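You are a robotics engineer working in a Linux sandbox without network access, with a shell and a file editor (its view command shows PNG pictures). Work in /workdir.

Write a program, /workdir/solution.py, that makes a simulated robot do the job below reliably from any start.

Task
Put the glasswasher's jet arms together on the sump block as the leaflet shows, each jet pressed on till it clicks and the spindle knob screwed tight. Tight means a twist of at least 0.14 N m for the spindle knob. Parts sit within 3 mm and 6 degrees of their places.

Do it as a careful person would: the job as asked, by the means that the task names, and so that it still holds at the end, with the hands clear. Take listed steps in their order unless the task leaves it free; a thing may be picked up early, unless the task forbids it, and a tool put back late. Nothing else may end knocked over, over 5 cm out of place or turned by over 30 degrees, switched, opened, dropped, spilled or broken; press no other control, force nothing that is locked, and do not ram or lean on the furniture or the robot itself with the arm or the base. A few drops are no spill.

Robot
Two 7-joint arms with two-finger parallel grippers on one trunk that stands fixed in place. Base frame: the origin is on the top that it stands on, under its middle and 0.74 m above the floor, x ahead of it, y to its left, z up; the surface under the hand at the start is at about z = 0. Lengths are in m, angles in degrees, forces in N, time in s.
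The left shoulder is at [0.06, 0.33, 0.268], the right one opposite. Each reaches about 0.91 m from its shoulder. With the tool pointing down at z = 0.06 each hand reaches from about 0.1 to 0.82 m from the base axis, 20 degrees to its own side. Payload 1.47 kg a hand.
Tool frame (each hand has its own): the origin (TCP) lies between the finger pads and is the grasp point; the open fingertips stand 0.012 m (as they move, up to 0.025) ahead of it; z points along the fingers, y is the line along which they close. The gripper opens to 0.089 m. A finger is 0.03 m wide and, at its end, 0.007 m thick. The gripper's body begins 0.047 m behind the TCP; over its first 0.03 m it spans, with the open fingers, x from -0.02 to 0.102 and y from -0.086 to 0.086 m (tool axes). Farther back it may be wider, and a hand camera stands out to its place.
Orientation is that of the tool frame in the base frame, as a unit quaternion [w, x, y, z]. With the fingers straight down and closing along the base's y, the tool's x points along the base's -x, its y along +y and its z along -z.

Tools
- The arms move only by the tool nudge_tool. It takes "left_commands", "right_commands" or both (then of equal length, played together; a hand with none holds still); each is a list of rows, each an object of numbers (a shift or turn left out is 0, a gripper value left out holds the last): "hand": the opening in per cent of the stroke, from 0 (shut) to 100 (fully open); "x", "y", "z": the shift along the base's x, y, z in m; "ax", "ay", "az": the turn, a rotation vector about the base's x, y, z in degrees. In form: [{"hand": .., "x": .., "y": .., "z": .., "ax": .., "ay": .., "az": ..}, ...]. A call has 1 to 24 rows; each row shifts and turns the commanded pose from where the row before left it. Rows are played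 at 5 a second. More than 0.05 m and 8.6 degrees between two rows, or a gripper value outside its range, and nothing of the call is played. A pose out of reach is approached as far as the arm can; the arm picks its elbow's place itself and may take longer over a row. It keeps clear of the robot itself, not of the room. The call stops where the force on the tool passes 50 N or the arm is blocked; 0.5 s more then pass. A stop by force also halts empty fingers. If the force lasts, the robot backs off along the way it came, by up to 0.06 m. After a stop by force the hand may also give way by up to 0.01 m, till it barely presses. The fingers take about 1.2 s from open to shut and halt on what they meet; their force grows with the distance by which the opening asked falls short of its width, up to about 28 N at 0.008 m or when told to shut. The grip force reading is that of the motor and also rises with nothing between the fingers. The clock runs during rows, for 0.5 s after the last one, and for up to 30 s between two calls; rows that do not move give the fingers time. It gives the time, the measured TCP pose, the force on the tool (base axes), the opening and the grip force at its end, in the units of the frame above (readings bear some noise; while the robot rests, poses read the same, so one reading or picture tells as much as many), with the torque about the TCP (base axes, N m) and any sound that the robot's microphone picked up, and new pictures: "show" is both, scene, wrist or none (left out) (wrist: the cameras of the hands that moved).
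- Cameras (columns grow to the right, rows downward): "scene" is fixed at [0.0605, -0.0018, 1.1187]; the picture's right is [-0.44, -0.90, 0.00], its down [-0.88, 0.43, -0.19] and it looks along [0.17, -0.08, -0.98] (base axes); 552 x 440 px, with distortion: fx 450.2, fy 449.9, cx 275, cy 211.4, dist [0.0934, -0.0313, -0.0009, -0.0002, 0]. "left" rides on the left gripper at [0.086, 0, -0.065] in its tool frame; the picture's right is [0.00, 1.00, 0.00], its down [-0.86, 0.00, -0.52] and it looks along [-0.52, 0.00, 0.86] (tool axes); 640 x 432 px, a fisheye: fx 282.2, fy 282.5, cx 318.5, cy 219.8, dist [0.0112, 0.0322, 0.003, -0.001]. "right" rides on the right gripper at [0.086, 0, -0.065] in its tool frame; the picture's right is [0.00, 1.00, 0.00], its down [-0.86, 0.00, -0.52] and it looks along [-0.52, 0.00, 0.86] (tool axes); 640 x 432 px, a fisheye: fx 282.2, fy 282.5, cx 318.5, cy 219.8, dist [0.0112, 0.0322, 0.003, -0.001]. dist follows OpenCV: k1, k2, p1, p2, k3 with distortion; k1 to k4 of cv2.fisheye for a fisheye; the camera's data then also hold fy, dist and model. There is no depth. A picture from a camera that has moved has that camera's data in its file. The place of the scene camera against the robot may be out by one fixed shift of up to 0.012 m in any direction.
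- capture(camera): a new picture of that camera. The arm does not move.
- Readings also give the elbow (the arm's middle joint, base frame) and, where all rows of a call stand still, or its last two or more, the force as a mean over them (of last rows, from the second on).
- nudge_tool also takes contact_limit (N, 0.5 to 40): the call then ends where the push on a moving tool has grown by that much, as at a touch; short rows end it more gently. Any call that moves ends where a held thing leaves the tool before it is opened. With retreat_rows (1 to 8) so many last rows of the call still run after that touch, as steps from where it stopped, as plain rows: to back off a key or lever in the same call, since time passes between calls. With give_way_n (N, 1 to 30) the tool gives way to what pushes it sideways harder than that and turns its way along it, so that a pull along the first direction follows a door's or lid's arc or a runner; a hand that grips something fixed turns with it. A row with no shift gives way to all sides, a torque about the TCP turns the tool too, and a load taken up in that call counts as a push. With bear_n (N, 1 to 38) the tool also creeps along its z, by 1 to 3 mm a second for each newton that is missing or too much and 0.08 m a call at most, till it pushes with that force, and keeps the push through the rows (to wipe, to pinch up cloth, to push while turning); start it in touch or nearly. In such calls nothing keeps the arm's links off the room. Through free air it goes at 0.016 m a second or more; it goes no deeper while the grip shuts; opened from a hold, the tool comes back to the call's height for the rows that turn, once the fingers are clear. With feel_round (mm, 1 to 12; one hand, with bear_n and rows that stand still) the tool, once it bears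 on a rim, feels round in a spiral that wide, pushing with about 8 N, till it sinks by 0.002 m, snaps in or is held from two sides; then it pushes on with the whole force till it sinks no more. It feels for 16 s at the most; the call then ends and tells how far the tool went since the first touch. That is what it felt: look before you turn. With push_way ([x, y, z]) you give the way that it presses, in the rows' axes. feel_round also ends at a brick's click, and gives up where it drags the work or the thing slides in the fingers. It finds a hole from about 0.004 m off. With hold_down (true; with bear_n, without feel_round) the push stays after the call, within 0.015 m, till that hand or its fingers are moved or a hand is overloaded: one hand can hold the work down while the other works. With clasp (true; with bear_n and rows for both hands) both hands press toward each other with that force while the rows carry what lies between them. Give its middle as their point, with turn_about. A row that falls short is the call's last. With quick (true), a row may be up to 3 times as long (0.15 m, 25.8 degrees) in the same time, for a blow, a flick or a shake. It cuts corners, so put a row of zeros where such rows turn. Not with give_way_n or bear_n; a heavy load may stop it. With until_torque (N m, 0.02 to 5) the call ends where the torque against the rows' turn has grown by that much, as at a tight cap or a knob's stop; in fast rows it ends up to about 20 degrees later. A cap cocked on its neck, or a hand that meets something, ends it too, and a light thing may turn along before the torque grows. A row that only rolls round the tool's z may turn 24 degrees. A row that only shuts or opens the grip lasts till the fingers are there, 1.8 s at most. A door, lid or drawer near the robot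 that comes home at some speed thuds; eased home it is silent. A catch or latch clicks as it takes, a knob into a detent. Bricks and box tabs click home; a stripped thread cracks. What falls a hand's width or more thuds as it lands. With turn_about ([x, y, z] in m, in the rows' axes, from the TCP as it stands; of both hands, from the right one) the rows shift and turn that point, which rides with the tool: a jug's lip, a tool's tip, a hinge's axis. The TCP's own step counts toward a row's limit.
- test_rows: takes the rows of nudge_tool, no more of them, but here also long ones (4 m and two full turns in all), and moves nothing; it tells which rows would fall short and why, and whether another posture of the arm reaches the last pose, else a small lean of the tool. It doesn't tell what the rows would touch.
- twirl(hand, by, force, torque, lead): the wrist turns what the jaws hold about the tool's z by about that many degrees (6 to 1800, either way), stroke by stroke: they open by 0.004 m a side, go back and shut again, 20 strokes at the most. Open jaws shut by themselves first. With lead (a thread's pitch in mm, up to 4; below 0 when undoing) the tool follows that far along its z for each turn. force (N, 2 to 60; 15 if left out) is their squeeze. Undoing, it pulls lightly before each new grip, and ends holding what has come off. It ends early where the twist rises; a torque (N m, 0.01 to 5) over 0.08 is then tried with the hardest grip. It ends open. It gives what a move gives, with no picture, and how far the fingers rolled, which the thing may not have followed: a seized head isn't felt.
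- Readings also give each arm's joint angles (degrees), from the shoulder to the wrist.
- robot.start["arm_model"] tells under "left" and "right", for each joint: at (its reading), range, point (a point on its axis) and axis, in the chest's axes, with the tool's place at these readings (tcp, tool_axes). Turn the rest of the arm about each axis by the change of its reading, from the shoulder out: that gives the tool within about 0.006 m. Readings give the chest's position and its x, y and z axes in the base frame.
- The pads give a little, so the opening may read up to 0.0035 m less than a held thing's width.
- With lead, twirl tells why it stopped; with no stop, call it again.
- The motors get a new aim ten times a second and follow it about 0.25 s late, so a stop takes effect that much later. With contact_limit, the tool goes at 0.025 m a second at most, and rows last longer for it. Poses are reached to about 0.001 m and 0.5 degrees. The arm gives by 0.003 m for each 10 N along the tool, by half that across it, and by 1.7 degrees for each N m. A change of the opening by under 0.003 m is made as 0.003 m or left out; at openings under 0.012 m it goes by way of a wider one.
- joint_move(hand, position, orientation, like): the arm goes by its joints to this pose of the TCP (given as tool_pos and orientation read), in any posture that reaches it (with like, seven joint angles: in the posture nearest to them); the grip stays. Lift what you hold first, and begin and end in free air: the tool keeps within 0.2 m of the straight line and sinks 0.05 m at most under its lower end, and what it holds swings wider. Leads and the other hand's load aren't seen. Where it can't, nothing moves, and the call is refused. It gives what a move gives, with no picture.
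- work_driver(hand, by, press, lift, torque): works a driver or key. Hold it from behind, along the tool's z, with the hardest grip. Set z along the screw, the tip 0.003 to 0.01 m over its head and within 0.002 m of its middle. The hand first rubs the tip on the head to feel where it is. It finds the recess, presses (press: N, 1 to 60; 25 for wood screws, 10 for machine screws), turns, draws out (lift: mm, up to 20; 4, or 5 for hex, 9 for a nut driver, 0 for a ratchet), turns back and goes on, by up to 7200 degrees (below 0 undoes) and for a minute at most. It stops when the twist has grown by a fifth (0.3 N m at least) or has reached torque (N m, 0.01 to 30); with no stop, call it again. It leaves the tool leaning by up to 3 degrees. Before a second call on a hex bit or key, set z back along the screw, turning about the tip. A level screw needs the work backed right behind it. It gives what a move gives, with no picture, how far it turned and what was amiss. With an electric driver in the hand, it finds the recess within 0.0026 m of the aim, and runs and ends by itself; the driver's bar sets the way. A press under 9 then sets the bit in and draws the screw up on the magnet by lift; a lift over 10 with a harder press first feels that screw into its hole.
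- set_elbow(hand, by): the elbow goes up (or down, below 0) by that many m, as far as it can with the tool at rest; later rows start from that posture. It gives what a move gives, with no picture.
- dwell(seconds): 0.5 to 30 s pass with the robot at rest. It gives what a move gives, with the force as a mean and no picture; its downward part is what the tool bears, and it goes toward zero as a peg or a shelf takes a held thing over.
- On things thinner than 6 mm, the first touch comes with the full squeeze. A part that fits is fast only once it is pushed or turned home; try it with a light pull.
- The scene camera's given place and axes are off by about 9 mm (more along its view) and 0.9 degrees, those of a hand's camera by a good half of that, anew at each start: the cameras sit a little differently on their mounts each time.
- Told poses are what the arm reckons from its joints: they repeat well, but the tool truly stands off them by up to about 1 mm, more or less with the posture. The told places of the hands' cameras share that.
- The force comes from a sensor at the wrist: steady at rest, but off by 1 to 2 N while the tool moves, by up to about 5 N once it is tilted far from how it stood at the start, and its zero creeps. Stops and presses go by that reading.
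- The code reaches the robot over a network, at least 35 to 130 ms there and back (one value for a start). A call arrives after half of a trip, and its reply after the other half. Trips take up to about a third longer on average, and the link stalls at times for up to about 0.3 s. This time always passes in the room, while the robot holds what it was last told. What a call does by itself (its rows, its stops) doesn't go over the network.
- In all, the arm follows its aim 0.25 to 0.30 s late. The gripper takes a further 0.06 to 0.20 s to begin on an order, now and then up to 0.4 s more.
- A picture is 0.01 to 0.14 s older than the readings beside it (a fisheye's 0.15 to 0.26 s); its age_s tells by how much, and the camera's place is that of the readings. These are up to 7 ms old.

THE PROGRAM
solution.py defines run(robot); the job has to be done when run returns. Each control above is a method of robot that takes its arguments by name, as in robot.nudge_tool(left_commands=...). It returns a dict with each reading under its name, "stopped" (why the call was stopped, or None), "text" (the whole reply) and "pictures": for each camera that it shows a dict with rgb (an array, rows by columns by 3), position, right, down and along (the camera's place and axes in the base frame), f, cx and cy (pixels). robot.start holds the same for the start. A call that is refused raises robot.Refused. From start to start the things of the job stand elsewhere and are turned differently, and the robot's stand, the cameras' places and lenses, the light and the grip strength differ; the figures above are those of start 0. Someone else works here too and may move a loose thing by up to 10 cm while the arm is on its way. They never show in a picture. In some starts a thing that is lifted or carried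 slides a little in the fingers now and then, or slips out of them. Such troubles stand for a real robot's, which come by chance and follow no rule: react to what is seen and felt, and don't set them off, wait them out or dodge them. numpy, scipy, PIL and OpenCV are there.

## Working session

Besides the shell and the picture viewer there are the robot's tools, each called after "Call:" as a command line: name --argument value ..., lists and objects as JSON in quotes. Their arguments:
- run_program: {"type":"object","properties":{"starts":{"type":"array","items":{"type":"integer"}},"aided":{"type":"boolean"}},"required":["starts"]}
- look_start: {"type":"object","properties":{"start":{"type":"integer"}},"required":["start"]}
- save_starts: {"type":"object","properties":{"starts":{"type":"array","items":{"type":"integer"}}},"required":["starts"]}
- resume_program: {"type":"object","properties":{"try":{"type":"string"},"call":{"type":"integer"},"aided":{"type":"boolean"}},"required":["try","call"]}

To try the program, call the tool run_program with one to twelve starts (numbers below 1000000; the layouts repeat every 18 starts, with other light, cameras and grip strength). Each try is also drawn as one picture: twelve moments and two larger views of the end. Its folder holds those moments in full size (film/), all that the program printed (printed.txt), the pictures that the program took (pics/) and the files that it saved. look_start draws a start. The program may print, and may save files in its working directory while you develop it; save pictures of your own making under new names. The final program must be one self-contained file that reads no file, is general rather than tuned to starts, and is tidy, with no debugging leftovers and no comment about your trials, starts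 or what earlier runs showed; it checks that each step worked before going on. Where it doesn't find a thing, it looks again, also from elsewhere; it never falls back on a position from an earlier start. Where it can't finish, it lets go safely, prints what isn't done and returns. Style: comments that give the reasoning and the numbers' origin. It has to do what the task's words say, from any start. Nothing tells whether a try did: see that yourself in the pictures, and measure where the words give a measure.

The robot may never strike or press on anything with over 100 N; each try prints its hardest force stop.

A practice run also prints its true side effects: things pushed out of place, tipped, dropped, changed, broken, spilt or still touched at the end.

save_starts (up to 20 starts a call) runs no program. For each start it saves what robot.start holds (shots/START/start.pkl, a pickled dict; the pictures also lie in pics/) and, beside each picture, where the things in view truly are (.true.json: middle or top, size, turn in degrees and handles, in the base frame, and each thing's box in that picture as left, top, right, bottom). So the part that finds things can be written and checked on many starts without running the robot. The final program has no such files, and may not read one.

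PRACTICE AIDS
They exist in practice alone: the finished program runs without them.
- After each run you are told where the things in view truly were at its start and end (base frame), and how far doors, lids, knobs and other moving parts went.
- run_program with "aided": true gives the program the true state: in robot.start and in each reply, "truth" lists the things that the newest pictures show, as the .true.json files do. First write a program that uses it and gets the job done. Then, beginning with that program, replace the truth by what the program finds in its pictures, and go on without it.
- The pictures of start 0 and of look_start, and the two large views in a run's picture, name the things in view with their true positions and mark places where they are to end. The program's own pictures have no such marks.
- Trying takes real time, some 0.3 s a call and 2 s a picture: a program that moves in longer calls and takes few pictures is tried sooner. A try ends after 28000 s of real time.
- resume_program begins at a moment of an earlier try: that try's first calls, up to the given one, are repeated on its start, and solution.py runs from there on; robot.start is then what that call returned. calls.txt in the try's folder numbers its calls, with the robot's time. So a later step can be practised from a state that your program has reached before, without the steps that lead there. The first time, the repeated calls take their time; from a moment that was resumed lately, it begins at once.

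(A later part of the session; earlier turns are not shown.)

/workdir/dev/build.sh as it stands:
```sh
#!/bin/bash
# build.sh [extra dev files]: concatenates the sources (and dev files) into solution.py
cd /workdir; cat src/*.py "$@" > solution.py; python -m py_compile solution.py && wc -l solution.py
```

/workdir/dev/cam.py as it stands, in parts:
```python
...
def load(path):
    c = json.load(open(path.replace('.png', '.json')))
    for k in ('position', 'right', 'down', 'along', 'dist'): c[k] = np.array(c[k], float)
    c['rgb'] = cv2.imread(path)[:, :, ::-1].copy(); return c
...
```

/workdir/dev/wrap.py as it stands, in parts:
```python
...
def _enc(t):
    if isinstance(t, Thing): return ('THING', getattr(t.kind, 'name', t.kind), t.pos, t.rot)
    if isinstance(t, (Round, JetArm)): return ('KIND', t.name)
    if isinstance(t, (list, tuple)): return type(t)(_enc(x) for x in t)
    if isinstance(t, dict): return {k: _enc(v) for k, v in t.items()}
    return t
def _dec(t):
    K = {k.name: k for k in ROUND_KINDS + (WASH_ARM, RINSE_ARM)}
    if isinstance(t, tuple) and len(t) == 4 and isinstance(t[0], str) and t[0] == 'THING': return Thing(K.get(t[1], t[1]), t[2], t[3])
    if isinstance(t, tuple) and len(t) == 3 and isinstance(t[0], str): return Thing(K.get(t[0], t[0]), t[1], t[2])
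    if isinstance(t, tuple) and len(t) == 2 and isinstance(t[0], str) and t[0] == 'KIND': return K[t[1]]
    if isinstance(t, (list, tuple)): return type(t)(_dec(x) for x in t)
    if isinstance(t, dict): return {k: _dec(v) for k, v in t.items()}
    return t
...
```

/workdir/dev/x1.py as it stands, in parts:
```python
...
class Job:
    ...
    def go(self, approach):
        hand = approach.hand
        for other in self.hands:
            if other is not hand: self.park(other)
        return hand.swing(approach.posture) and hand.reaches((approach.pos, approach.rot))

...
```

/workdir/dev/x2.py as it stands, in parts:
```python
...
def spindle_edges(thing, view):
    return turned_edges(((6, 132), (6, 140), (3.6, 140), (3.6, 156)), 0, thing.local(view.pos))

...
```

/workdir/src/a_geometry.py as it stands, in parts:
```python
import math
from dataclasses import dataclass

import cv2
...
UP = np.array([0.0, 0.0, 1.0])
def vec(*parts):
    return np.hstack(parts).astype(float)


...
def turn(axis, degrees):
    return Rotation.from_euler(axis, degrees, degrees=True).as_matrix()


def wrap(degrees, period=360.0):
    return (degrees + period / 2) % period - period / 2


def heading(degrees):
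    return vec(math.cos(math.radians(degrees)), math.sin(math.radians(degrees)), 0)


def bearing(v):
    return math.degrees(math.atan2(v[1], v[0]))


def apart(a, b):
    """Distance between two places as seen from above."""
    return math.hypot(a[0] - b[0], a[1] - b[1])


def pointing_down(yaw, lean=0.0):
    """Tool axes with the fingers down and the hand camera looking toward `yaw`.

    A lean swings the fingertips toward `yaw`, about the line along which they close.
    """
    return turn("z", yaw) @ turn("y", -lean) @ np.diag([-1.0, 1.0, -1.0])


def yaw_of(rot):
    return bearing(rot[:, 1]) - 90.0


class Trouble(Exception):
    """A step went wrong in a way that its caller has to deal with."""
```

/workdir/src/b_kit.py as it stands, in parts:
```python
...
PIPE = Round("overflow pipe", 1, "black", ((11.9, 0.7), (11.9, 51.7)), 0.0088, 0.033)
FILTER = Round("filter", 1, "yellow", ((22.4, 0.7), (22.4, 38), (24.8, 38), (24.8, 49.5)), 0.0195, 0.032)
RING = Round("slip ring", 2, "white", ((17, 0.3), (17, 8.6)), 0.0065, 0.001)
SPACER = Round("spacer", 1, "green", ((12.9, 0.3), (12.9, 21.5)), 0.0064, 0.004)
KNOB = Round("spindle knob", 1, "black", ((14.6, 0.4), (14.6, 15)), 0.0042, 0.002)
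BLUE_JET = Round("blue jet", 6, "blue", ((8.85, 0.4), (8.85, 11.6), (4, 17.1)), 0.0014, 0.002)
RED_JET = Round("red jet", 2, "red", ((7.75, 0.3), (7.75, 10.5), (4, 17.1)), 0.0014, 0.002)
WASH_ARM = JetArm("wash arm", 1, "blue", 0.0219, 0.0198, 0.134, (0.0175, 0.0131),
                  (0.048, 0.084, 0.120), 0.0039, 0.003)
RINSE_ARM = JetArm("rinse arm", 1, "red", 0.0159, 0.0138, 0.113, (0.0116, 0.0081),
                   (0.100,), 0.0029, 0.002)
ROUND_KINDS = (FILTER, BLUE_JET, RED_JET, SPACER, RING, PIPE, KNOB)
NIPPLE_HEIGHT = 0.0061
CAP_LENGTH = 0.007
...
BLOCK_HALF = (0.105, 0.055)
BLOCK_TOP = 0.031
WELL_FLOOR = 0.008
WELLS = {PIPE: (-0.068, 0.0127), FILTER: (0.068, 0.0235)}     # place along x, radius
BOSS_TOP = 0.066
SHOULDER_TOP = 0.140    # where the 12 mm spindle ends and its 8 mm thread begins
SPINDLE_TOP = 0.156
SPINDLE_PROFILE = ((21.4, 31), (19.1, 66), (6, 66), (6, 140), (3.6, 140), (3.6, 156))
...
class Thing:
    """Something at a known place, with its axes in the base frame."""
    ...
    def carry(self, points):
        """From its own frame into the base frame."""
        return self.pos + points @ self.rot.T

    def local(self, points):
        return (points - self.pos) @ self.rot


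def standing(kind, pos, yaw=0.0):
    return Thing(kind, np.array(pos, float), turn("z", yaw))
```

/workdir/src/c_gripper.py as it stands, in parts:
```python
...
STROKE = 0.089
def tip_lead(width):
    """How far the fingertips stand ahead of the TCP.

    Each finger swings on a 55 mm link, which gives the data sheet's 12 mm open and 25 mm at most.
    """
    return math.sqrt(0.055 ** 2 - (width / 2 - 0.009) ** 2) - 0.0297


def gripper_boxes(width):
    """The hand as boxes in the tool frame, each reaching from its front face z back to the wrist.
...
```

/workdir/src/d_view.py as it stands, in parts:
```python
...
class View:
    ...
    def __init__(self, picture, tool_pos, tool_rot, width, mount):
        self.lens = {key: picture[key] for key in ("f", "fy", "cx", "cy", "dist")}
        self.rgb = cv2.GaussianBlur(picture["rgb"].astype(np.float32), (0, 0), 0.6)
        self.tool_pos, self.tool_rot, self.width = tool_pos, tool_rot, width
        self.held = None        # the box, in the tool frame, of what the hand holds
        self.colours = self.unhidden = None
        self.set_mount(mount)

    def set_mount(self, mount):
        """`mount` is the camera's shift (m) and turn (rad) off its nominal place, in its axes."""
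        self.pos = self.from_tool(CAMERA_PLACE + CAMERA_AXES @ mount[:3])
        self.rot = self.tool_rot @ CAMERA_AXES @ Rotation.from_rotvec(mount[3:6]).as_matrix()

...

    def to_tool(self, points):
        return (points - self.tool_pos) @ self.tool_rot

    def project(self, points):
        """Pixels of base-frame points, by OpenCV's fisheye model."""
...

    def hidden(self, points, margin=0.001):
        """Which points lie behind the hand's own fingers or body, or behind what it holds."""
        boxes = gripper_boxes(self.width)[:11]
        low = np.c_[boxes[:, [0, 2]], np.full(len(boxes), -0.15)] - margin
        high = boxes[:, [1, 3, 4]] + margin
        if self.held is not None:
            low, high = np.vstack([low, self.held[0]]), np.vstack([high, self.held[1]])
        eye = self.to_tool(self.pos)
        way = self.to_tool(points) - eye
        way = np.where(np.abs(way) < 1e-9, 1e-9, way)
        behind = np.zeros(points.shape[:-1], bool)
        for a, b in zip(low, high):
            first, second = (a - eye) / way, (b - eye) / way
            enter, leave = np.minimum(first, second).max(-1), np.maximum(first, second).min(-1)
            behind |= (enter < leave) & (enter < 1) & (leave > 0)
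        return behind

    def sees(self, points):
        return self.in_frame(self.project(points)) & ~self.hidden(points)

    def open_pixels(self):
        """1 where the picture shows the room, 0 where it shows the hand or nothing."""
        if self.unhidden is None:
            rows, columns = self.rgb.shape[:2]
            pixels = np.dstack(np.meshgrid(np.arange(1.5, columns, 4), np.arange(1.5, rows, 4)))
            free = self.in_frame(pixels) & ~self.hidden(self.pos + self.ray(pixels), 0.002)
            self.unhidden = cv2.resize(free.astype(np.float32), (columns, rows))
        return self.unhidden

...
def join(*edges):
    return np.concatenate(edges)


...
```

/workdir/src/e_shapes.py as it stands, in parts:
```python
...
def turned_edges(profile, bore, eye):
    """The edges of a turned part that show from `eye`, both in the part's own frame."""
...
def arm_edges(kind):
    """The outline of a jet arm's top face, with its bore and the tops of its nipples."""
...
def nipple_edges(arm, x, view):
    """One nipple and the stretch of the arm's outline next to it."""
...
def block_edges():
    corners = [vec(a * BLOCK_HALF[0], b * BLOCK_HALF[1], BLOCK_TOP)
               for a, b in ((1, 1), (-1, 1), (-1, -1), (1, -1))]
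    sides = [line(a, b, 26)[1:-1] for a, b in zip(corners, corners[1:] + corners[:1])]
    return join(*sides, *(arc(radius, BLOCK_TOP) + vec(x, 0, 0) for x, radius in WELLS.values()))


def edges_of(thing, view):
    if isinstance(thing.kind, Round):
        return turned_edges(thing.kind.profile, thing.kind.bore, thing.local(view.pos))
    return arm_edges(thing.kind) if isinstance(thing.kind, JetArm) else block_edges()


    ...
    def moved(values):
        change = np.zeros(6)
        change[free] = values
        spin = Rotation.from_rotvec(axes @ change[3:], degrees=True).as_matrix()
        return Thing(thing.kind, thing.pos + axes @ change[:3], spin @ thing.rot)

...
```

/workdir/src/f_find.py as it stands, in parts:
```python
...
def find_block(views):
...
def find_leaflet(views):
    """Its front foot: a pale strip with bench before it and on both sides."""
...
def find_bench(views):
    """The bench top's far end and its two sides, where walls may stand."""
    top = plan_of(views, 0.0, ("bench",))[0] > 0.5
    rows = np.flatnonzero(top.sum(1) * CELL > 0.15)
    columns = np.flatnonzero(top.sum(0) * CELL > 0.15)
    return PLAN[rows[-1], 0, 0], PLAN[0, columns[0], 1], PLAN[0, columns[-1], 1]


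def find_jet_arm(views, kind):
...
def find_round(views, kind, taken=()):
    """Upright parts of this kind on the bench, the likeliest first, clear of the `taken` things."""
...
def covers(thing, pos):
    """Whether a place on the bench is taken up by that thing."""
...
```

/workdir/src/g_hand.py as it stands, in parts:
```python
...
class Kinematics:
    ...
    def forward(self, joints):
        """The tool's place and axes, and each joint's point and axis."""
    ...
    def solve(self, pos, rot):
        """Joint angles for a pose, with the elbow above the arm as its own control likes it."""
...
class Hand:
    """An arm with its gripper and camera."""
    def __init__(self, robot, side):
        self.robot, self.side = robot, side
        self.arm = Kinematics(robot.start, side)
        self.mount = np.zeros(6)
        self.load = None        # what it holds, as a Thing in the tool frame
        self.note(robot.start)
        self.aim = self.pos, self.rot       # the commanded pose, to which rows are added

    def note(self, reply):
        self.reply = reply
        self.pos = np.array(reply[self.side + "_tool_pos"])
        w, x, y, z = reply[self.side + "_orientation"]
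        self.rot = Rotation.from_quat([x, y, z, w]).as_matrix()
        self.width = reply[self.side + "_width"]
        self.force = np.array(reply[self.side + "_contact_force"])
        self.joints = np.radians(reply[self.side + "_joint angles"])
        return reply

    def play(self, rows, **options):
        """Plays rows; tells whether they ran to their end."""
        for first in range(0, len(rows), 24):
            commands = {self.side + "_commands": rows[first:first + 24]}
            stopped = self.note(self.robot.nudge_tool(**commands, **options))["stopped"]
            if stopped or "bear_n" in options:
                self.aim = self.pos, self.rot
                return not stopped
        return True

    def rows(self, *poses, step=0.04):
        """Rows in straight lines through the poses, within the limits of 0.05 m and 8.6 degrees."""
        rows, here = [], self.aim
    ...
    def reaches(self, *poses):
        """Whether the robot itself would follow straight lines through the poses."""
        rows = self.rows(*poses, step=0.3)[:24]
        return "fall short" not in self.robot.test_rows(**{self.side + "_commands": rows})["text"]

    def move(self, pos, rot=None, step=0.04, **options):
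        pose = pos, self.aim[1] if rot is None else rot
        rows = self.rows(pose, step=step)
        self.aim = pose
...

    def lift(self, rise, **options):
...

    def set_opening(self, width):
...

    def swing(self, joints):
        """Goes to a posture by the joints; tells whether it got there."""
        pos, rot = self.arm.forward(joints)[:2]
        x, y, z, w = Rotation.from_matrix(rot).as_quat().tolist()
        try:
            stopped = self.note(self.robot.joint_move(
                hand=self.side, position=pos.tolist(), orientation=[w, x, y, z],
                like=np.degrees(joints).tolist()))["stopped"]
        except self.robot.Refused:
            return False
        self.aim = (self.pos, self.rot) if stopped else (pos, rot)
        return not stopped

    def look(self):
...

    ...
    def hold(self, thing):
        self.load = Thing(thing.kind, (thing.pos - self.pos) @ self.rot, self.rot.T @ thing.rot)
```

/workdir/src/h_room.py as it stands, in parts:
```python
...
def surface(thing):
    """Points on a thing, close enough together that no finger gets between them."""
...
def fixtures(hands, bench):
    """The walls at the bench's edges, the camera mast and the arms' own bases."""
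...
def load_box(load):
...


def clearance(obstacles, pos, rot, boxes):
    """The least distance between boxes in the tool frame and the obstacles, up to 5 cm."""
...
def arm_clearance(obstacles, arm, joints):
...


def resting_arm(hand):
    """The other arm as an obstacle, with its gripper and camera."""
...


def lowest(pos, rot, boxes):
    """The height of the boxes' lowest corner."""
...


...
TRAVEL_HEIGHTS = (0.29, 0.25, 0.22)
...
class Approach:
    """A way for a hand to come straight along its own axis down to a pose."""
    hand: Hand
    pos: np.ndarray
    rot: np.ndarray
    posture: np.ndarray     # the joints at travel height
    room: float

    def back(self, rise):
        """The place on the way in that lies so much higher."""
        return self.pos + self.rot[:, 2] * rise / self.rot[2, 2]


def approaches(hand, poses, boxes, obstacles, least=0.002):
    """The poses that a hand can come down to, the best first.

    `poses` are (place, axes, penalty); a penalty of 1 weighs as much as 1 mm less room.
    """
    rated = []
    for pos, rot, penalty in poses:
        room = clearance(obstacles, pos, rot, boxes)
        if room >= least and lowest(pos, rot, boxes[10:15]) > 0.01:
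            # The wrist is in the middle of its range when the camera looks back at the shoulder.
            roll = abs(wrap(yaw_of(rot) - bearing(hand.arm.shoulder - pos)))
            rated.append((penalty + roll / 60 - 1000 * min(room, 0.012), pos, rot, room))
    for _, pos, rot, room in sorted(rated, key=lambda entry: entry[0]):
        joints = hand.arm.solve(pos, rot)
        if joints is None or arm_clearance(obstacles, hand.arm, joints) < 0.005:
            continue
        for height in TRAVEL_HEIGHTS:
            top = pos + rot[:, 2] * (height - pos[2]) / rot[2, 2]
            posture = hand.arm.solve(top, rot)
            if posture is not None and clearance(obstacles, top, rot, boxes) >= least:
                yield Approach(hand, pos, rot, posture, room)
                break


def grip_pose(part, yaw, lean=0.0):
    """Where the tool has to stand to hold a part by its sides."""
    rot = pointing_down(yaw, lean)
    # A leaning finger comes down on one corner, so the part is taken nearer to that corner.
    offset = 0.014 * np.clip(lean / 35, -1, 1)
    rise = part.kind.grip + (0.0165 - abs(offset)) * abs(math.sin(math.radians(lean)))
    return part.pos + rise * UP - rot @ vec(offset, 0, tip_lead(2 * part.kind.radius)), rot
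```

```bash
cd /workdir; cp -r src src_bak2; python - <<'E'
import re
def sub(path, old, new):
    s=open(path).read(); assert s.count(old)==1,(path,old,s.count(old)); open(path,'w').write(s.replace(old,new))
sub('src/a_geometry.py','import math\nfrom dataclasses import dataclass\n','import copy\nimport math\nfrom dataclasses import dataclass\nfrom itertools import islice\n')
sub('src/b_kit.py','''    def local(self, points):
        return (points - self.pos) @ self.rot

''','''    def local(self, points):
        return (points - self.pos) @ self.rot

    def seen_from(self, pos, rot):
        """The same thing in the frame that has this place and these axes."""
        return Thing(self.kind, (self.pos - pos) @ rot, rot.T @ self.rot)

    def bounds(self):
        """The corners of the box round it, in its own frame."""
        kind = self.kind
        if isinstance(kind, Round):
            corner = vec(kind.radius, kind.radius, kind.height)
        elif isinstance(kind, JetArm):
            corner = vec(kind.reach + CAP_LENGTH, kind.half_widths[0], kind.height)
        else:
            corner = vec(BLOCK_HALF, BLOCK_TOP)
        return corner * (-1, -1, 0), corner

''')
sub('src/d_view.py','''        self.held = None        # the box, in the tool frame, of what the hand holds
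''','''        self.screens = []       # things that hide what is behind them
''')
sub('src/d_view.py','''    def to_tool(self, points):
        return (points - self.tool_pos) @ self.tool_rot

''','''    def past(self, screens):
        """The same picture, for looking at what is not behind these things."""
        view = copy.copy(self)
        view.screens, view.unhidden = screens, None
        return view

''')
s=open('src/d_view.py').read()
a=s.index('    def hidden('); b=s.index('    def sees(')
s=s[:a]+'''    def hidden(self, points, margin=0.001):
        """Which points lie behind the hand's own fingers or body, or behind a screen."""
        tool = Thing("hand", self.tool_pos, self.tool_rot)
        boxes = [(tool, vec(x0, y0, -0.15), vec(x1, y1, z))
                 for x0, x1, y0, y1, z in gripper_boxes(self.width)[:11]]
        behind = np.zeros(points.shape[:-1], bool)
        for frame, low, high in boxes + [(thing, *thing.bounds()) for thing in self.screens]:
            eye = frame.local(self.pos)
            way = frame.local(points) - eye
            way = np.where(np.abs(way) < 1e-9, 1e-9, way)
            first, second = (low - margin - eye) / way, (high + margin - eye) / way
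            enter, leave = np.minimum(first, second).max(-1), np.maximum(first, second).min(-1)
            behind |= (enter < leave) & (enter < 1) & (leave > 0)
        return behind

'''+s[b:]
s=s.replace('1 where the picture shows the room, 0 where it shows the hand or nothing.','1 where the picture shows the room, 0 where it shows the hand, a screen or nothing.')
open('src/d_view.py','w').write(s)
sub('src/e_shapes.py','''def edges_of(thing, view):
    if isinstance(thing.kind, Round):
        return turned_edges(thing.kind.profile, thing.kind.bore, thing.local(view.pos))
    return arm_edges(thing.kind) if isinstance(thing.kind, JetArm) else block_edges()
''','''def spindle_edges(block, view):
    """The spindle's thread and the shoulder under it."""
    return turned_edges(((6, 132),) + SPINDLE_PROFILE[3:], 0, block.local(view.pos))


def edges_of(thing, view):
    eye = thing.local(view.pos)
    if isinstance(thing.kind, Round):
        return turned_edges(thing.kind.profile, thing.kind.bore, eye)
    if isinstance(thing.kind, JetArm):
        return arm_edges(thing.kind)
    return join(block_edges(), turned_edges(SPINDLE_PROFILE, 0, eye))
''')
sub('src/g_hand.py','''        self.load = None        # what it holds, as a Thing in the tool frame
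''','''        self.load = None        # what it holds, as a Thing in the tool frame
        self.heard = ""
''')
sub('src/g_hand.py','''        self.joints = np.radians(reply[self.side + "_joint angles"])
        return reply
''','''        self.joints = np.radians(reply[self.side + "_joint angles"])
        self.heard += str(reply.get("heard", ""))
        return reply

    def check_grip(self):
        # The pads give, so a held thing reads up to 3.5 mm narrower than it is.
        if self.load and self.width < 2 * self.load.kind.radius - 0.005:
            name, self.load = self.load.kind.name, None
            raise Trouble(f"the {name} is no longer between the fingers")
''')
sub('src/g_hand.py','''            if stopped or "bear_n" in options:
                self.aim = self.pos, self.rot
                return not stopped
        return True
''','''            if stopped or "bear_n" in options:
                self.aim = self.pos, self.rot
            self.check_grip()
            if stopped:
                return False
        return True
''')
sub('src/g_hand.py','''        self.aim = (self.pos, self.rot) if stopped else (pos, rot)
''','''        self.aim = (self.pos, self.rot) if stopped else (pos, rot)
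        self.check_grip()
''')
sub('src/g_hand.py','''        self.load = Thing(thing.kind, (thing.pos - self.pos) @ self.rot, self.rot.T @ thing.rot)
''','''        self.load = thing.seen_from(self.pos, self.rot)
''')
sub('src/h_room.py','''    posture: np.ndarray     # the joints at travel height
    room: float
''','''    posture: np.ndarray     # the joints at travel height
    opening: float
''')
s=open('src/h_room.py').read()
a=s.index('def approaches('); b=s.index('def grip_pose(')
s=s[:a]+'''def posture_over(arm, pos, rot):
    """The joints that hold the tool at travel height, drawn back along its axis from a pose."""
    for height in TRAVEL_HEIGHTS:
        joints = arm.solve(pos + rot[:, 2] * (height - pos[2]) / rot[2, 2], rot)
        if joints is not None:
            return joints
    return None


def approaches(hand, poses, opening, obstacles, least=0.002):
    """The poses that a hand can come down to with this opening, the best first.

    `poses` are (place, axes, penalty); a penalty of 1 weighs as much as 1 mm less room.
    """
    rated, boxes = [], gripper_boxes(opening)
    for pos, rot, penalty in poses:
        # The wrist is in the middle of its range when the camera looks back at the shoulder.
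        roll = abs(wrap(yaw_of(rot) - bearing(hand.arm.shoulder - pos)))
        if roll < 165 and apart(pos, hand.arm.shoulder) < 0.85 and lowest(pos, rot, boxes[10:]) > 0.01:
            room = clearance(obstacles, pos, rot, boxes)
            if room >= least:
                rated.append((penalty + roll / 60 - 1000 * min(room, 0.012), pos, rot))
    for _, pos, rot in sorted(rated, key=lambda entry: entry[0]):
        joints = hand.arm.solve(pos, rot)
        if joints is not None and arm_clearance(obstacles, hand.arm, joints) > 0.005:
            posture = posture_over(hand.arm, pos, rot)
            if posture is not None and arm_clearance(obstacles, hand.arm, posture) > 0.005:
                yield Approach(hand, pos, rot, posture, opening)


'''+s[b:]+'''def tool_pose(load, pos, yaw):
    """Where the tool has to stand for its load to stand upright at a place."""
    rot = turn("z", yaw) @ load.rot.T
    return pos - rot @ load.pos, rot


def load_of(kind, lean):
    """How a part will sit in a hand that takes it with this lean."""
    part = standing(kind, (0, 0, 0))
    return part.seen_from(*grip_pose(part, 0, lean))


'''
open('src/h_room.py','w').write(s)
E
cat > src/i_scene.py <<'E'
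# ----------------------------------------------------------------------- the leaflet's steps

@dataclass(frozen=True, eq=False)
class Step:
    """One part to be fitted, `x` along the thing that takes it and with its foot on `level`."""
    kind: object
    x: float
    level: float
    yaw: float = 0.0        # against the block
    arm: "Step" = None      # for a jet, the step that mounts its arm

    @property
    def entry(self):
        """The height at which its foot first meets what takes it."""
        if self.arm:
            return self.level + NIPPLE_HEIGHT
        return BLOCK_TOP if self.kind in WELLS else SPINDLE_TOP

    @property
    def release(self):
        """The height of its foot when it is let go.

        Below 0.088 the gripper's body would land on the spindle, so from there a part slides down.
        """
        return self.level if self.x else max(self.level, 0.088)


def jet_steps(kind, arm):
    return [Step(kind, side * x, arm.level + arm.kind.height, arm=arm)
            for x in arm.kind.nipples for side in (1, -1)]


# Each level on the spindle is the one below plus the height of the part on it.
WASH = Step(WASH_ARM, 0, 0.075)
RINSE = Step(RINSE_ARM, 0, 0.117, yaw=90)
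STEPS = [Step(PIPE, WELLS[PIPE][0], WELL_FLOOR), Step(FILTER, WELLS[FILTER][0], WELL_FLOOR),
         Step(RING, 0, BOSS_TOP), WASH, *jet_steps(BLUE_JET, WASH), Step(SPACER, 0, 0.095),
         RINSE, *jet_steps(RED_JET, RINSE), Step(RING, 0, 0.131), Step(KNOB, 0, SHOULDER_TOP)]

# A lean lets a hand reach nearer to its shoulder or farther from it. At 33 degrees its camera
# all but touches the bench. Parts are only fitted with a slight one, and the knob with none.
LEANS = (0, 8, -8, 15, -15, 22, -22, 28, 33)
FITTING_LEANS = LEANS[:5]


class Scene:
    """What is known of the bench, and the ways in which the hands can work on it."""

    def __init__(self, hands):
        self.hands = hands
        self.block = self.leaflet = self.fixed = None
        self.loose = []
        self.done = []          # the steps whose parts are on the block
        self.turned = {WASH: 0.0, RINSE: 0.0}       # how far each arm has turned off its place

    def seat(self, step):
        """A step's part as it sits once it is fitted."""
        base = self.seat(step.arm) if step.arm else self.block
        return standing(step.kind, vec(base.carry(vec(step.x, 0, 0))[:2], step.level),
                        base.yaw + step.yaw + self.turned.get(step, 0))

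    def fitted(self, but=None):
        return [self.seat(step) for step in self.done if step is not but]

    def needed(self, kind):
        return kind.count - sum(step.kind is kind for step in self.done)

    def missing(self):
        return [kind for kind in (WASH_ARM, RINSE_ARM) + ROUND_KINDS
                if len(self.parts(kind)) < self.needed(kind)]

    def parts(self, kind):
        return [part for part in self.loose if part.kind is kind]

    def obstacles(self, part=None, step=None):
        """Everything but that loose part and the part of that step."""
        things = [self.block] + [thing for thing in self.loose if thing is not part]
        return np.vstack([self.fixed] + [surface(thing) for thing in things + self.fitted(step)])

    def find_loose(self, views):
        views = [view.past([self.block] + self.fitted()) for view in views]
        arms = [find_jet_arm(views, kind) for kind in (WASH_ARM, RINSE_ARM) if self.needed(kind)]
        self.loose = [arm for arm in arms if arm]
        taken = [thing for thing in (self.block, self.leaflet, *self.loose) if thing]
        rated = [pair for kind in ROUND_KINDS if self.needed(kind)
                 for pair in find_round(views, kind, taken)]
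        # The pipe and the knob are both black, so the best matches of all kinds choose first.
        for _, part in sorted(rated, key=lambda pair: -pair[0]):
            if (len(self.parts(part.kind)) < self.needed(part.kind)
                    and not any(covers(other, part.pos) for other in self.loose)):
                self.loose.append(part)

    def ways_to_pick(self, part, hand, lean, obstacles=None):
        obstacles = self.obstacles(part) if obstacles is None else obstacles
        yaws = range(0, 360, 10) if isinstance(part.kind, Round) else (part.yaw, part.yaw + 180)
        poses = [(*grip_pose(part, yaw, lean), 0) for yaw in yaws]
        # A part is found to within a millimetre, so a tight spot may be entered with 3 mm a side.
        for gap in (0.006, 0.003):
            yield from approaches(hand, poses, 2 * (part.kind.radius + gap), obstacles)

    def ways_to_seat(self, step, hand, load):
        seat = self.seat(step)
        foot, poses = vec(seat.pos[:2], step.release), []
        for turned in (0, 180) if isinstance(step.kind, JetArm) else range(0, 360, 10):
            # A jet is best held with the fingers on either side of its arm, away from the others.
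            penalty = abs(wrap(turned, 180)) / 10 if step.arm else 0
            poses.append((*tool_pose(load, foot, seat.yaw + turned), penalty))
        return approaches(hand, poses, 2 * step.kind.radius + 0.011, self.obstacles(step=step.arm))

    def holds_for(self, step):
        """The hands and leans with which a step's part could be fitted, the best first."""
        hands = sorted(self.hands, key=lambda hand: apart(hand.arm.shoulder, self.seat(step).pos))
        return [(hand, lean) for lean in ((0,) if step.kind is KNOB else FITTING_LEANS) for hand in hands
                if any(self.ways_to_seat(step, hand, load_of(step.kind, lean)))]

    def ways_to_set_down(self, hand, load, holds):
        """Ways to free places from which one of the `holds` could take the load up again."""
        kind, obstacles = load.kind, self.obstacles()
        low = obstacles[obstacles[:, 2] < 0.2]
        places = np.mgrid[0.12:0.6:0.03, -0.6:0.6:0.03, 0:1].reshape(3, -1).T
        room = np.array([(np.hypot(*(low[:, :2] - place[:2]).T) - low[:, 3]).min() for place in places])
        # The jet arms will sweep 0.14 m round the spindle; a hand needs 5 cm more to come down.
        room = np.minimum(room, np.linalg.norm(places - self.block.pos, axis=1) - 0.15)
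        # A hand is at its best about 0.4 m from its shoulder.
        strain = sum(np.abs(np.hypot(*(places - user.arm.shoulder)[:, :2].T) - 0.4)
                     for user in (hand, holds[0][0]))
        for index in np.argsort(0.2 * strain - np.minimum(room, 0.08))[:60]:
            place, yaws = places[index], range(0, 360, 15)
            if room[index] < kind.radius + 0.015 or covers(self.leaflet, place):
                continue
            poses = [(*tool_pose(load, place, yaw), 0) for yaw in yaws]
            for way in approaches(hand, poses, 2 * kind.radius + 0.011, obstacles, 0.006):
                part = Thing(kind, place, way.rot @ load.rot)
                if (clearance(obstacles, way.pos, way.rot, load_box(load)) > 0.02
                        and any(any(self.ways_to_pick(part, *hold, obstacles)) for hold in holds)):
                    yield way
                    break

    def in_the_way(self, step):
        """Loose parts that no hand could come down on once this step's arm is on the spindle."""
        seat = self.seat(step)
        # The arm turns a few degrees as it is worked on, and its jets stand on top of it.
        arm = [surface(standing(step.kind, seat.pos + rise * UP, seat.yaw + turned))
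               for turned in (-8, 0, 8) for rise in (0, 0.012)]
        return [part for part in self.loose if part.kind is not step.kind
                and apart(part.pos, seat.pos) < 0.25
                and not any(any(self.ways_to_pick(part, hand, lean, np.vstack([self.obstacles(part)] + arm)))
                            for lean in LEANS[:3] for hand in self.hands)]


E
cat > src/j_job.py <<'E'
# ------------------------------------------------------------------------------------- the job

# Where each hand looks from, 0.28 m up: x, y and the way its camera faces. Together they show all
# that the hands can reach. The second round looks past whatever hid a part from the first.
LOOKOUTS = (
    {"left": ((0.35, 0.25, 90), (0.45, 0.10, 0), (0.42, 0.22, 180), (0.30, 0.05, 180), (0.33, 0.05, -90)),
     "right": ((0.33, -0.45, -90), (0.42, -0.20, 0), (0.33, -0.30, 90), (0.30, -0.15, 180),
               (0.42, -0.42, 180))},
    {"left": ((0.40, 0.35, 135), (0.45, 0.28, 45), (0.20, 0.08, -135), (0.45, 0.00, -135)),
     "right": ((0.42, -0.40, -45), (0.20, -0.55, -135), (0.20, -0.08, 135), (0.45, -0.30, 135))})

ATTEMPTS = 4


class Job:
    def __init__(self, robot):
        self.hands = [Hand(robot, side) for side in ("left", "right")]
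        self.scene = Scene(self.hands)

    # -- getting about

    def route(self, hand, posture, obstacles):
        """Postures that lead to this one clear of the obstacles, or None."""
        arm, obstacles = hand.arm, obstacles[obstacles[:, 2] > 0.1]
        boxes = np.vstack([gripper_boxes(hand.width)] + ([load_box(hand.load)] if hand.load else []))

        def room(joints):
            return min(clearance(obstacles, *arm.forward(joints)[:2], boxes),
                       arm_clearance(obstacles, arm, joints))

        def tucked(joints):
            """The same swing and roll, with the hand drawn in and up."""
            inner = arm.solve(vec(arm.shoulder[:2] + (0.27, 0), 0.33), pointing_down(180))
            return np.r_[joints[0], inner[1:6], joints[6]]

        start, least = hand.joints, min(0.02, 0.8 * room(hand.joints), 0.8 * room(posture))
        for vias in ([], [tucked(start)], [tucked(posture)], [tucked(start), tucked(posture)],
                     [tucked(start), tucked(np.r_[posture[:6], start[6]]), tucked(posture)],
                     [tucked(start), tucked(np.r_[start[:6], posture[6]]), tucked(posture)]):
            legs = list(zip([start] + vias, vias + [posture]))
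            if all(room(joints) >= least for a, b in legs for joints in np.linspace(a, b, 14)):
                # A swing has to keep near the straight line, so a long one is made in parts.
                return [joints for a, b in legs
                        for joints in np.linspace(a, b, 2 + int(abs(a[0] - b[0]) / 1.2))[1:]]
        return None

    def travel(self, hand, posture):
        """Takes a hand to a posture at travel height; tells whether there was a way."""
        other = self.hands[hand is self.hands[0]]
        self.park(other)
        if self.scene.fixed is None:
            return hand.swing(posture)
        route = self.route(hand, posture, np.vstack([self.scene.obstacles(), resting_arm(other)]))
        return route is not None and all(hand.swing(joints) for joints in route)

    def park(self, hand):
        """Folds an arm away, as far to its own side as the wall allows."""
        known = self.scene.fixed is not None
        for swing in (65, 50, 35, 20, 5) if known else (10,):
            yaw = swing if hand.side == "left" else -swing
            pos, rot = vec(hand.arm.shoulder[:2], 0.33) + 0.27 * heading(yaw), pointing_down(yaw + 180)
            if np.linalg.norm(hand.pos - pos) < 0.01:
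                return
            if known and clearance(self.scene.fixed, pos, rot, gripper_boxes(STROKE)) < 0.04:
                continue
            posture = hand.arm.solve(pos, rot)
            route = self.route(hand, posture, self.scene.obstacles()) if known else [posture]
            if route and all(hand.swing(joints) for joints in route):
                return

    def go_over(self, ways):
        """Travels to the first of the approaches that the robot accepts, and gives it."""
        for way in islice(ways, 4):
            if self.travel(way.hand, way.posture) and way.hand.reaches((way.pos, way.rot)):
                return way
        return None

    def rise(self, hand):
        """Draws a hand back along its own axis to travel height."""
        posture = posture_over(hand.arm, *hand.aim)
        if hand.pos[2] < TRAVEL_HEIGHTS[-1] - 0.005:
            top = hand.arm.forward(posture)[0] if posture is not None else vec(hand.pos[:2], 0.25)
            hand.move(top)

    # -- looking

    def look_round(self, lookouts):
        """Pictures from the lookouts. The first round also calibrates each hand's camera."""
        views, first = [], self.scene.fixed is None
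        for hand in self.hands:
            own = []
            for (x, y, yaw), opening in zip(lookouts[hand.side], (1, 0.55, 0.25, 1, 1)):
                posture = hand.arm.solve(vec(x, y, 0.28), pointing_down(yaw))
                if posture is not None and self.travel(hand, posture):
                    hand.set_opening(STROKE * (opening if first else 1))
                    own.append(hand.look())
            if first:
                hand.mount, _ = calibrate(own)
                for view in own:
                    view.set_mount(hand.mount)
            views += own
        return views

    def survey(self):
        """Finds the block and all the loose parts, looking again from elsewhere if need be."""
        scene, views = self.scene, []
        for lookouts in LOOKOUTS:
            views += self.look_round(lookouts)
            block = find_block([view.past(scene.fitted()) for view in views])
            if block:
                scene.block = block
                if scene.fixed is None:
                    scene.leaflet = find_leaflet(views)
                    scene.fixed = np.vstack([fixtures(self.hands, find_bench(views)), surface(scene.leaflet)])
                scene.find_loose(views)
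                if not scene.missing():
                    return
        if not block:
            raise Trouble("the sump block is not to be seen")

    def check_load(self, hand, view):
        """Measures how the load sits between the fingers."""
        held = hand.held()
        turns = 0 if isinstance(held.kind, Round) else 2
        seen, worth = fit_thing([view], held, (0.002, 0.0004, 0, 0, 0.5, turns), axes=held.rot)
        hand.hold(seen)
        return view.past([seen])

    def check_block(self, view):
        """Measures where the block stands and how its arms are turned."""
        scene = self.scene
        block, worth = fit_thing([view.past(view.screens + scene.fitted())], scene.block,
                                 (0.002, 0.002, 0, 0, 0, 1), ((0, 0.006, 0.0015), (1, 0.006, 0.0015)))
        if worth < 0.25:
            raise Trouble("the block is not where it was")
        scene.block = block
        for step in (WASH, RINSE):
            if step in scene.done:
                self.measure_arm(step, view, 20)

    def measure_arm(self, step, view, span):
        scene = self.scene
        seat = scene.seat(step)
        arm, worth = fit_thing([view.past(view.screens + scene.fitted(step))], seat,
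                               (0.001, 0.001, 0, 0, 0, 3), ((5, span, 0.5),))
        if worth > 0.35:
            scene.turned[step] += wrap(arm.yaw - seat.yaw)
        return arm

    # -- taking and leaving

    def pick(self, part, ways):
        """Takes a part by one of the approaches; gives the hand, or None if none of them served."""
        way = self.go_over(ways)
        if not way:
            return None
        hand, kind = way.hand, part.kind
        hand.set_opening(way.opening)
        # With the fingertips 7 cm up nothing on the bench can touch them, even if it has moved.
        hand.move(way.back(0.07 - kind.grip), way.rot)
        turns = 0 if isinstance(kind, Round) else 2
        seen, worth = fit_thing([hand.look()], part, (0.003, 0.003, 0, 0, 0, turns),
                                ((0, 0.006, 0.001), (1, 0.006, 0.001)))
        if worth < 0.4:
            raise Trouble(f"the {kind.name} is not where it was")
        # The part's own x is taken to run along the hand camera's view.
        yaw = yaw_of(way.rot) + (wrap(seen.yaw - yaw_of(way.rot), 180) if turns else 0)
        seen = standing(kind, seen.pos, yaw)
        way.pos, way.rot = grip_pose(seen, yaw, lean_of(way.rot))
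        hand.move(way.back(kind.height + 0.005 - kind.grip), way.rot)
        if not hand.move(way.pos, way.rot, contact_limit=5) and hand.pos[2] > way.pos[2] + 0.002:
            raise Trouble(f"the fingers met something beside the {kind.name}")
        hand.set_opening(0)
        self.scene.loose.remove(part)
        hand.hold(seen)
        hand.load.pos[1] = 0        # the jaws centre it
        hand.move(way.back(0.05))
        self.check_load(hand, hand.look())
        self.rise(hand)
        return hand

    def let_go(self, hand):
        part, hand.load = hand.held(), None
        hand.set_opening(2 * part.kind.radius + 0.011)
        return part

    def set_down(self, hand, holds):
        """Stands the load on a free place from which one of the `holds` can take it."""
        way = self.go_over(self.scene.ways_to_set_down(hand, hand.load, holds))
        if not way:
            raise Trouble(f"there is no free place for the {hand.load.kind.name}")
        hand.move(way.back(0.015), way.rot)
        hand.move(way.pos + 0.008 * UP)
        hand.lift(-0.010, step=0.002, contact_limit=3)
        part = self.let_go(hand)
        self.scene.loose.append(standing(part.kind, part.pos * (1, 1, 0), part.yaw))
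        self.rise(hand)

    def shift(self, part, holds):
        """Moves a part to where it is easier to take; tells whether any hand could."""
        for lean in LEANS:
            for hand in sorted(self.hands, key=lambda hand: hand is not holds[0][0]):
                if self.pick(part, self.scene.ways_to_pick(part, hand, lean)):
                    self.set_down(hand, holds)
                    return True
        return False

    def fetch(self, step):
        """Takes a part for this step in such a way that it can be fitted; gives the hand."""
        scene = self.scene
        holds = scene.holds_for(step)
        if not holds or not scene.parts(step.kind):
            raise Trouble(f"no {step.kind.name} is to be seen" if holds else "no hand reaches its seat")
        for _ in range(2):
            for hand, lean in holds:
                for part in scene.parts(step.kind):
                    if self.pick(part, scene.ways_to_pick(part, hand, lean)):
                        return hand
            if not any(self.shift(part, holds) for part in scene.parts(step.kind)):
                break
        raise Trouble(f"no hand can take the {step.kind.name}")

    # -- fitting

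    def bring(self, hand, pos, yaw=None, **options):
        """Moves the load's foot to a place, upright."""
        return hand.move(*tool_pose(hand.load, pos, hand.held().yaw if yaw is None else yaw), **options)

    def sink(self, hand, level):
        """Lowers the load till its foot is on `level`, feeling for the way where it catches."""
        for _ in range(4):
            hand.lift(level - 0.001 - hand.held().pos[2], contact_limit=4)
            if hand.held().pos[2] < level + 0.003:
                return
            hand.play([{}] * 3, bear_n=10, feel_round=3, push_way=[0, 0, -1])
            if hand.held().pos[2] < level + 0.003:
                return
        raise Trouble(f"the {hand.load.kind.name} does not go in")

    def put_in_well(self, hand, step):
        self.bring(hand, vec(self.scene.seat(step).pos[:2], step.entry + 0.02))
        self.check_block(self.check_load(hand, hand.look()))
        self.bring(hand, vec(self.scene.seat(step).pos[:2], step.entry + 0.005))
        self.sink(hand, step.level)

    def centre_on_spindle(self, hand, step):
        scene, is_arm = self.scene, isinstance(step.kind, JetArm)
        over = vec(scene.block.pos[:2], step.entry + 0.02)
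        # The load would hide the spindle, so it is first held ahead of it or, if long, beside it.
        offsets = [(0, 0.035, 0), (0, -0.035, 0)] if is_arm else [(0.02, 0, 0), (0, 0.02, 0), (0, -0.02, 0)]
        yaw = hand.held().yaw
        for offset in offsets + [(0, 0, 0)]:
            pose = tool_pose(hand.load, over + turn("z", yaw) @ offset, yaw)
            if (hand.arm.solve(*pose) is not None
                    and clearance(scene.obstacles(), *pose, gripper_boxes(hand.width)) > 0.005):
                hand.move(*pose)
                break
        view = self.check_load(hand, hand.look())
        block, worth = fit_thing([view.past(view.screens + scene.fitted())], scene.block,
                                 (0.002, 0.002, 0, 0, 0, 0), ((0, 0.004, 0.001), (1, 0.004, 0.001)),
                                 edges=spindle_edges)
        if worth > 0.35:
            scene.block = block
        if is_arm:
            yaw += wrap(scene.seat(step).yaw - yaw, 180)
        self.bring(hand, vec(scene.block.pos[:2], step.entry + 0.005), yaw)

    def slip_on_spindle(self, hand, step):
        self.centre_on_spindle(hand, step)
        self.sink(hand, step.release)

    def screw_on(self, hand, step):
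        self.centre_on_spindle(hand, step)
        hand.lift(-0.012, contact_limit=4)
        hand.load = None
        for _ in range(4):
            reply = hand.note(hand.robot.twirl(hand=hand.side, by=1800, force=20, torque=0.25, lead=1.25))
            hand.aim = hand.pos, hand.rot
            hand.look()
            if reply["stopped"]:
                break

    def press_on(self, hand, step):
        scene = self.scene
        self.bring(hand, scene.seat(step).pos + 0.022 * UP)
        view = self.check_load(hand, hand.look())
        arm = self.measure_arm(step.arm, view, 4)
        arm, worth = fit_thing([view.past(view.screens + scene.fitted(step.arm))], arm,
                               (0.001, 0.001, 0, 0, 0, 0),
                               edges=lambda thing, view: nipple_edges(thing, step.x, view))
        if worth < 0.35:
            raise Trouble("the nipple is not to be seen")
        seat = arm.carry(vec(step.x, 0, arm.kind.height))
        self.bring(hand, seat + 0.010 * UP)
        hand.heard = ""
        hand.lift(-0.018, contact_limit=3)
        if "snap" not in hand.heard:
            hand.lift(-0.025, contact_limit=30)
        if "snap" not in hand.heard:
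            hand.look()
            self.let_go(hand)
            hand.lift(0.03)
            hand.look()
            hand.set_opening(0)
            top = seat + UP * (step.kind.height + tip_lead(0))
            hand.move(top + UP * 0.008)
            hand.move(top - UP * 0.012, contact_limit=4)
            hand.play([{}] * 10, bear_n=36)
            hand.lift(0.02)
        if "snap" not in hand.heard:
            print("NO SNAP")

    def fit(self, step):
        scene = self.scene
        if isinstance(step.kind, JetArm):
            for part in scene.in_the_way(step):
                self.shift(part, scene.holds_for(next(later for later in STEPS[::-1] if later.kind is part.kind)))
        hand = self.fetch(step)
        way = self.go_over(scene.ways_to_seat(step, hand, hand.load))
        if not way:
            raise Trouble(f"the {step.kind.name} cannot be brought to its seat")
        self.check_block(self.check_load(hand, hand.look()))
        if step.arm:
            self.press_on(hand, step)
        elif step.kind in WELLS:
            self.put_in_well(hand, step)
        elif step.kind is KNOB:
            self.screw_on(hand, step)
        else:
            self.slip_on_spindle(hand, step)
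        if hand.load:
            self.let_go(hand)
        scene.done.append(step)
        hand.move(hand.aim[0] - 0.06 * hand.rot[:, 2])
        self.check_seated(step, hand.look())
        self.rise(hand)

    def check_seated(self, step, view):
        seat = self.scene.seat(step)
        part, worth = fit_thing([view.past(self.scene.fitted(step))], seat, (0.0005, 0.0005, 0.002, 0, 0, 0))

    def recover(self):
        for hand in self.hands:
            self.rise(hand)
            if hand.load:
                self.set_down(hand, [(hand, 0)])
        self.survey()

    def insist(self, action, *arguments):
        for attempt in range(ATTEMPTS):
            try:
                if attempt:
                    self.recover()
                return action(*arguments)
            except Trouble as trouble:
                print(f"Trouble: {trouble}.")
        raise Trouble("giving up")

    def carry_out(self):
        if not self.scene.block:
            self.survey()
        for step in STEPS:
            if step not in self.scene.done:
                self.insist(self.fit, step)


def run(robot):
    Job(robot).carry_out()
E
python - <<'E'
s=open('/workdir/src/a_geometry.py').read()
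s=s.replace('''class Trouble(''','''def lean_of(rot):
    return math.degrees(math.atan2(-rot[2, 0], -rot[2, 2]))


class Trouble(''')
open('/workdir/src/a_geometry.py','w').write(s)
exec(s); print(lean_of(pointing_down(40,20)), lean_of(pointing_down(140,-50)), yaw_of(pointing_down(140,-50)))
E
cat > dev/wrap2.py <<'E'


# ---- development hooks: log every fit, keep the state after each step
_fit_thing = fit_thing
def fit_thing(views, thing, spread, search=(), axes=np.eye(3), edges=edges_of):
    new, worth = _fit_thing(views, thing, spread, search, axes, edges)
    who = _sys._getframe(1).f_code.co_name
    if who not in ('<listcomp>', 'find_block', 'find_jet_arm'):
        extra = ''
        if who == 'check_load':
            fr, w2 = _fit_thing(views, thing, (0.003, 0.0004, 0.003, 0, 4, spread[5]), (), axes, edges)
            v = views[0]; l = fr.seen_from(v.tool_pos, v.tool_rot)
            extra = 'free %s tilt %.1f w%.2f' % ((l.pos * 1e3).round(1), Rotation.from_matrix(thing.rot.T @ fr.rot).as_rotvec(degrees=True)[1], w2)
        print('FIT %s %s d%s r%s at %s yaw %.1f worth %.2f %s' % (who, getattr(thing.kind, 'name', thing.kind), (((new.pos - thing.pos) @ axes) * 1e3).round(1), Rotation.from_matrix(thing.rot.T @ new.rot).as_rotvec(degrees=True).round(1), (new.pos * 1e3).round(1), new.yaw, worth, extra))
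    return new, worth
_calibrate = calibrate
def calibrate(views):
    m, w = _calibrate(views); print('CAL', np.round(m * ([1e3] * 3 + [57.3] * 3), 2), round(w, 2)); return m, w
def _save(job, tag):
    sc = job.scene; ix = lambda s: STEPS.index(s)
    d = {k: v for k, v in sc.__dict__.items() if k not in ('hands', 'done', 'turned', 'fixed')}
    d['fixed'] = sc.fixed.astype(np.float32); d['done'] = [ix(s) for s in sc.done]; d['turned'] = {ix(s): v for s, v in sc.turned.items()}; d['hands'] = [(h.mount, h.load) for h in job.hands]
    _pickle.dump(_enc(d), open('state_%s.pkl' % tag, 'wb')); print('STATE', tag, 'after call', job.hands[0].robot.n)
    for h in job.hands:
        if tag == 'sv': print('mount', h.side, np.round(h.mount * ([1e3] * 3 + [57.3] * 3), 3))
def _load(job, blob):
    d = _dec(_pickle.loads(blob)); sc = job.scene
    for h, (m, l) in zip(job.hands, d.pop('hands')):
        h.mount, h.load = m, l; print('mount', h.side, np.round(m * ([1e3] * 3 + [57.3] * 3), 3))
    sc.done = [STEPS[i] for i in d.pop('done')]; sc.turned = {STEPS[i]: v for i, v in d.pop('turned').items()}; d['fixed'] = d['fixed'].astype(float)
    sc.__dict__.update(d)
def _hook(name, after=None, before=None):
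    f = getattr(Job, name)
    def g(self, *a, **k):
        if before: before(self, *a)
        r = f(self, *a, **k)
        if after: after(self, *a)
        return r
    setattr(Job, name, g)
def _surveyed(job):
    sc = job.scene
    print('SURVEY', '; '.join('%s %s%s' % (getattr(t.kind, 'name', t.kind), (t.pos[:2] * 1e3).round().astype(int), '' if isinstance(t.kind, Round) and t.rot[2, 2] > .9 else ' %.0f' % t.yaw) for t in [sc.block, sc.leaflet] + sc.loose), 'MISSING', [k.name for k in sc.missing()])
    if not hasattr(job, '_sv'): job._sv = 1; _save(job, 'sv')
    if globals().get('STOP_AT') == 'sv': raise SystemError('stop')
def _stepped(job, step):
    _save(job, str(STEPS.index(step)))
    if globals().get('STOP_AT') == STEPS.index(step): raise SystemError('stop')
_hook('survey', _surveyed)
_hook('fit', _stepped, lambda job, step: print('STEP', STEPS.index(step), step.kind.name, step.x))
_hook('shift', None, lambda job, part, *a: print('SHIFT', part.kind.name, part.pos.round(3)))
_init = Job.__init__
def _init2(self, robot):
    if 'BLOB' in globals(): robot.start.setdefault('arm_model', ARM_MODEL)
    _init(self, robot)
    if 'BLOB' in globals(): _load(self, BLOB); self._sv = 1
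Job.__init__ = _init2
VERBOSE = True
E
echo "STOP_AT='sv'" > dev/_stop.py; dev/build.sh dev/wrap.py dev/wrap2.py dev/_stop.py
```

```text
19.999999999999996 -50.00000000000001 -220.00000000000003
1694 solution.py
```

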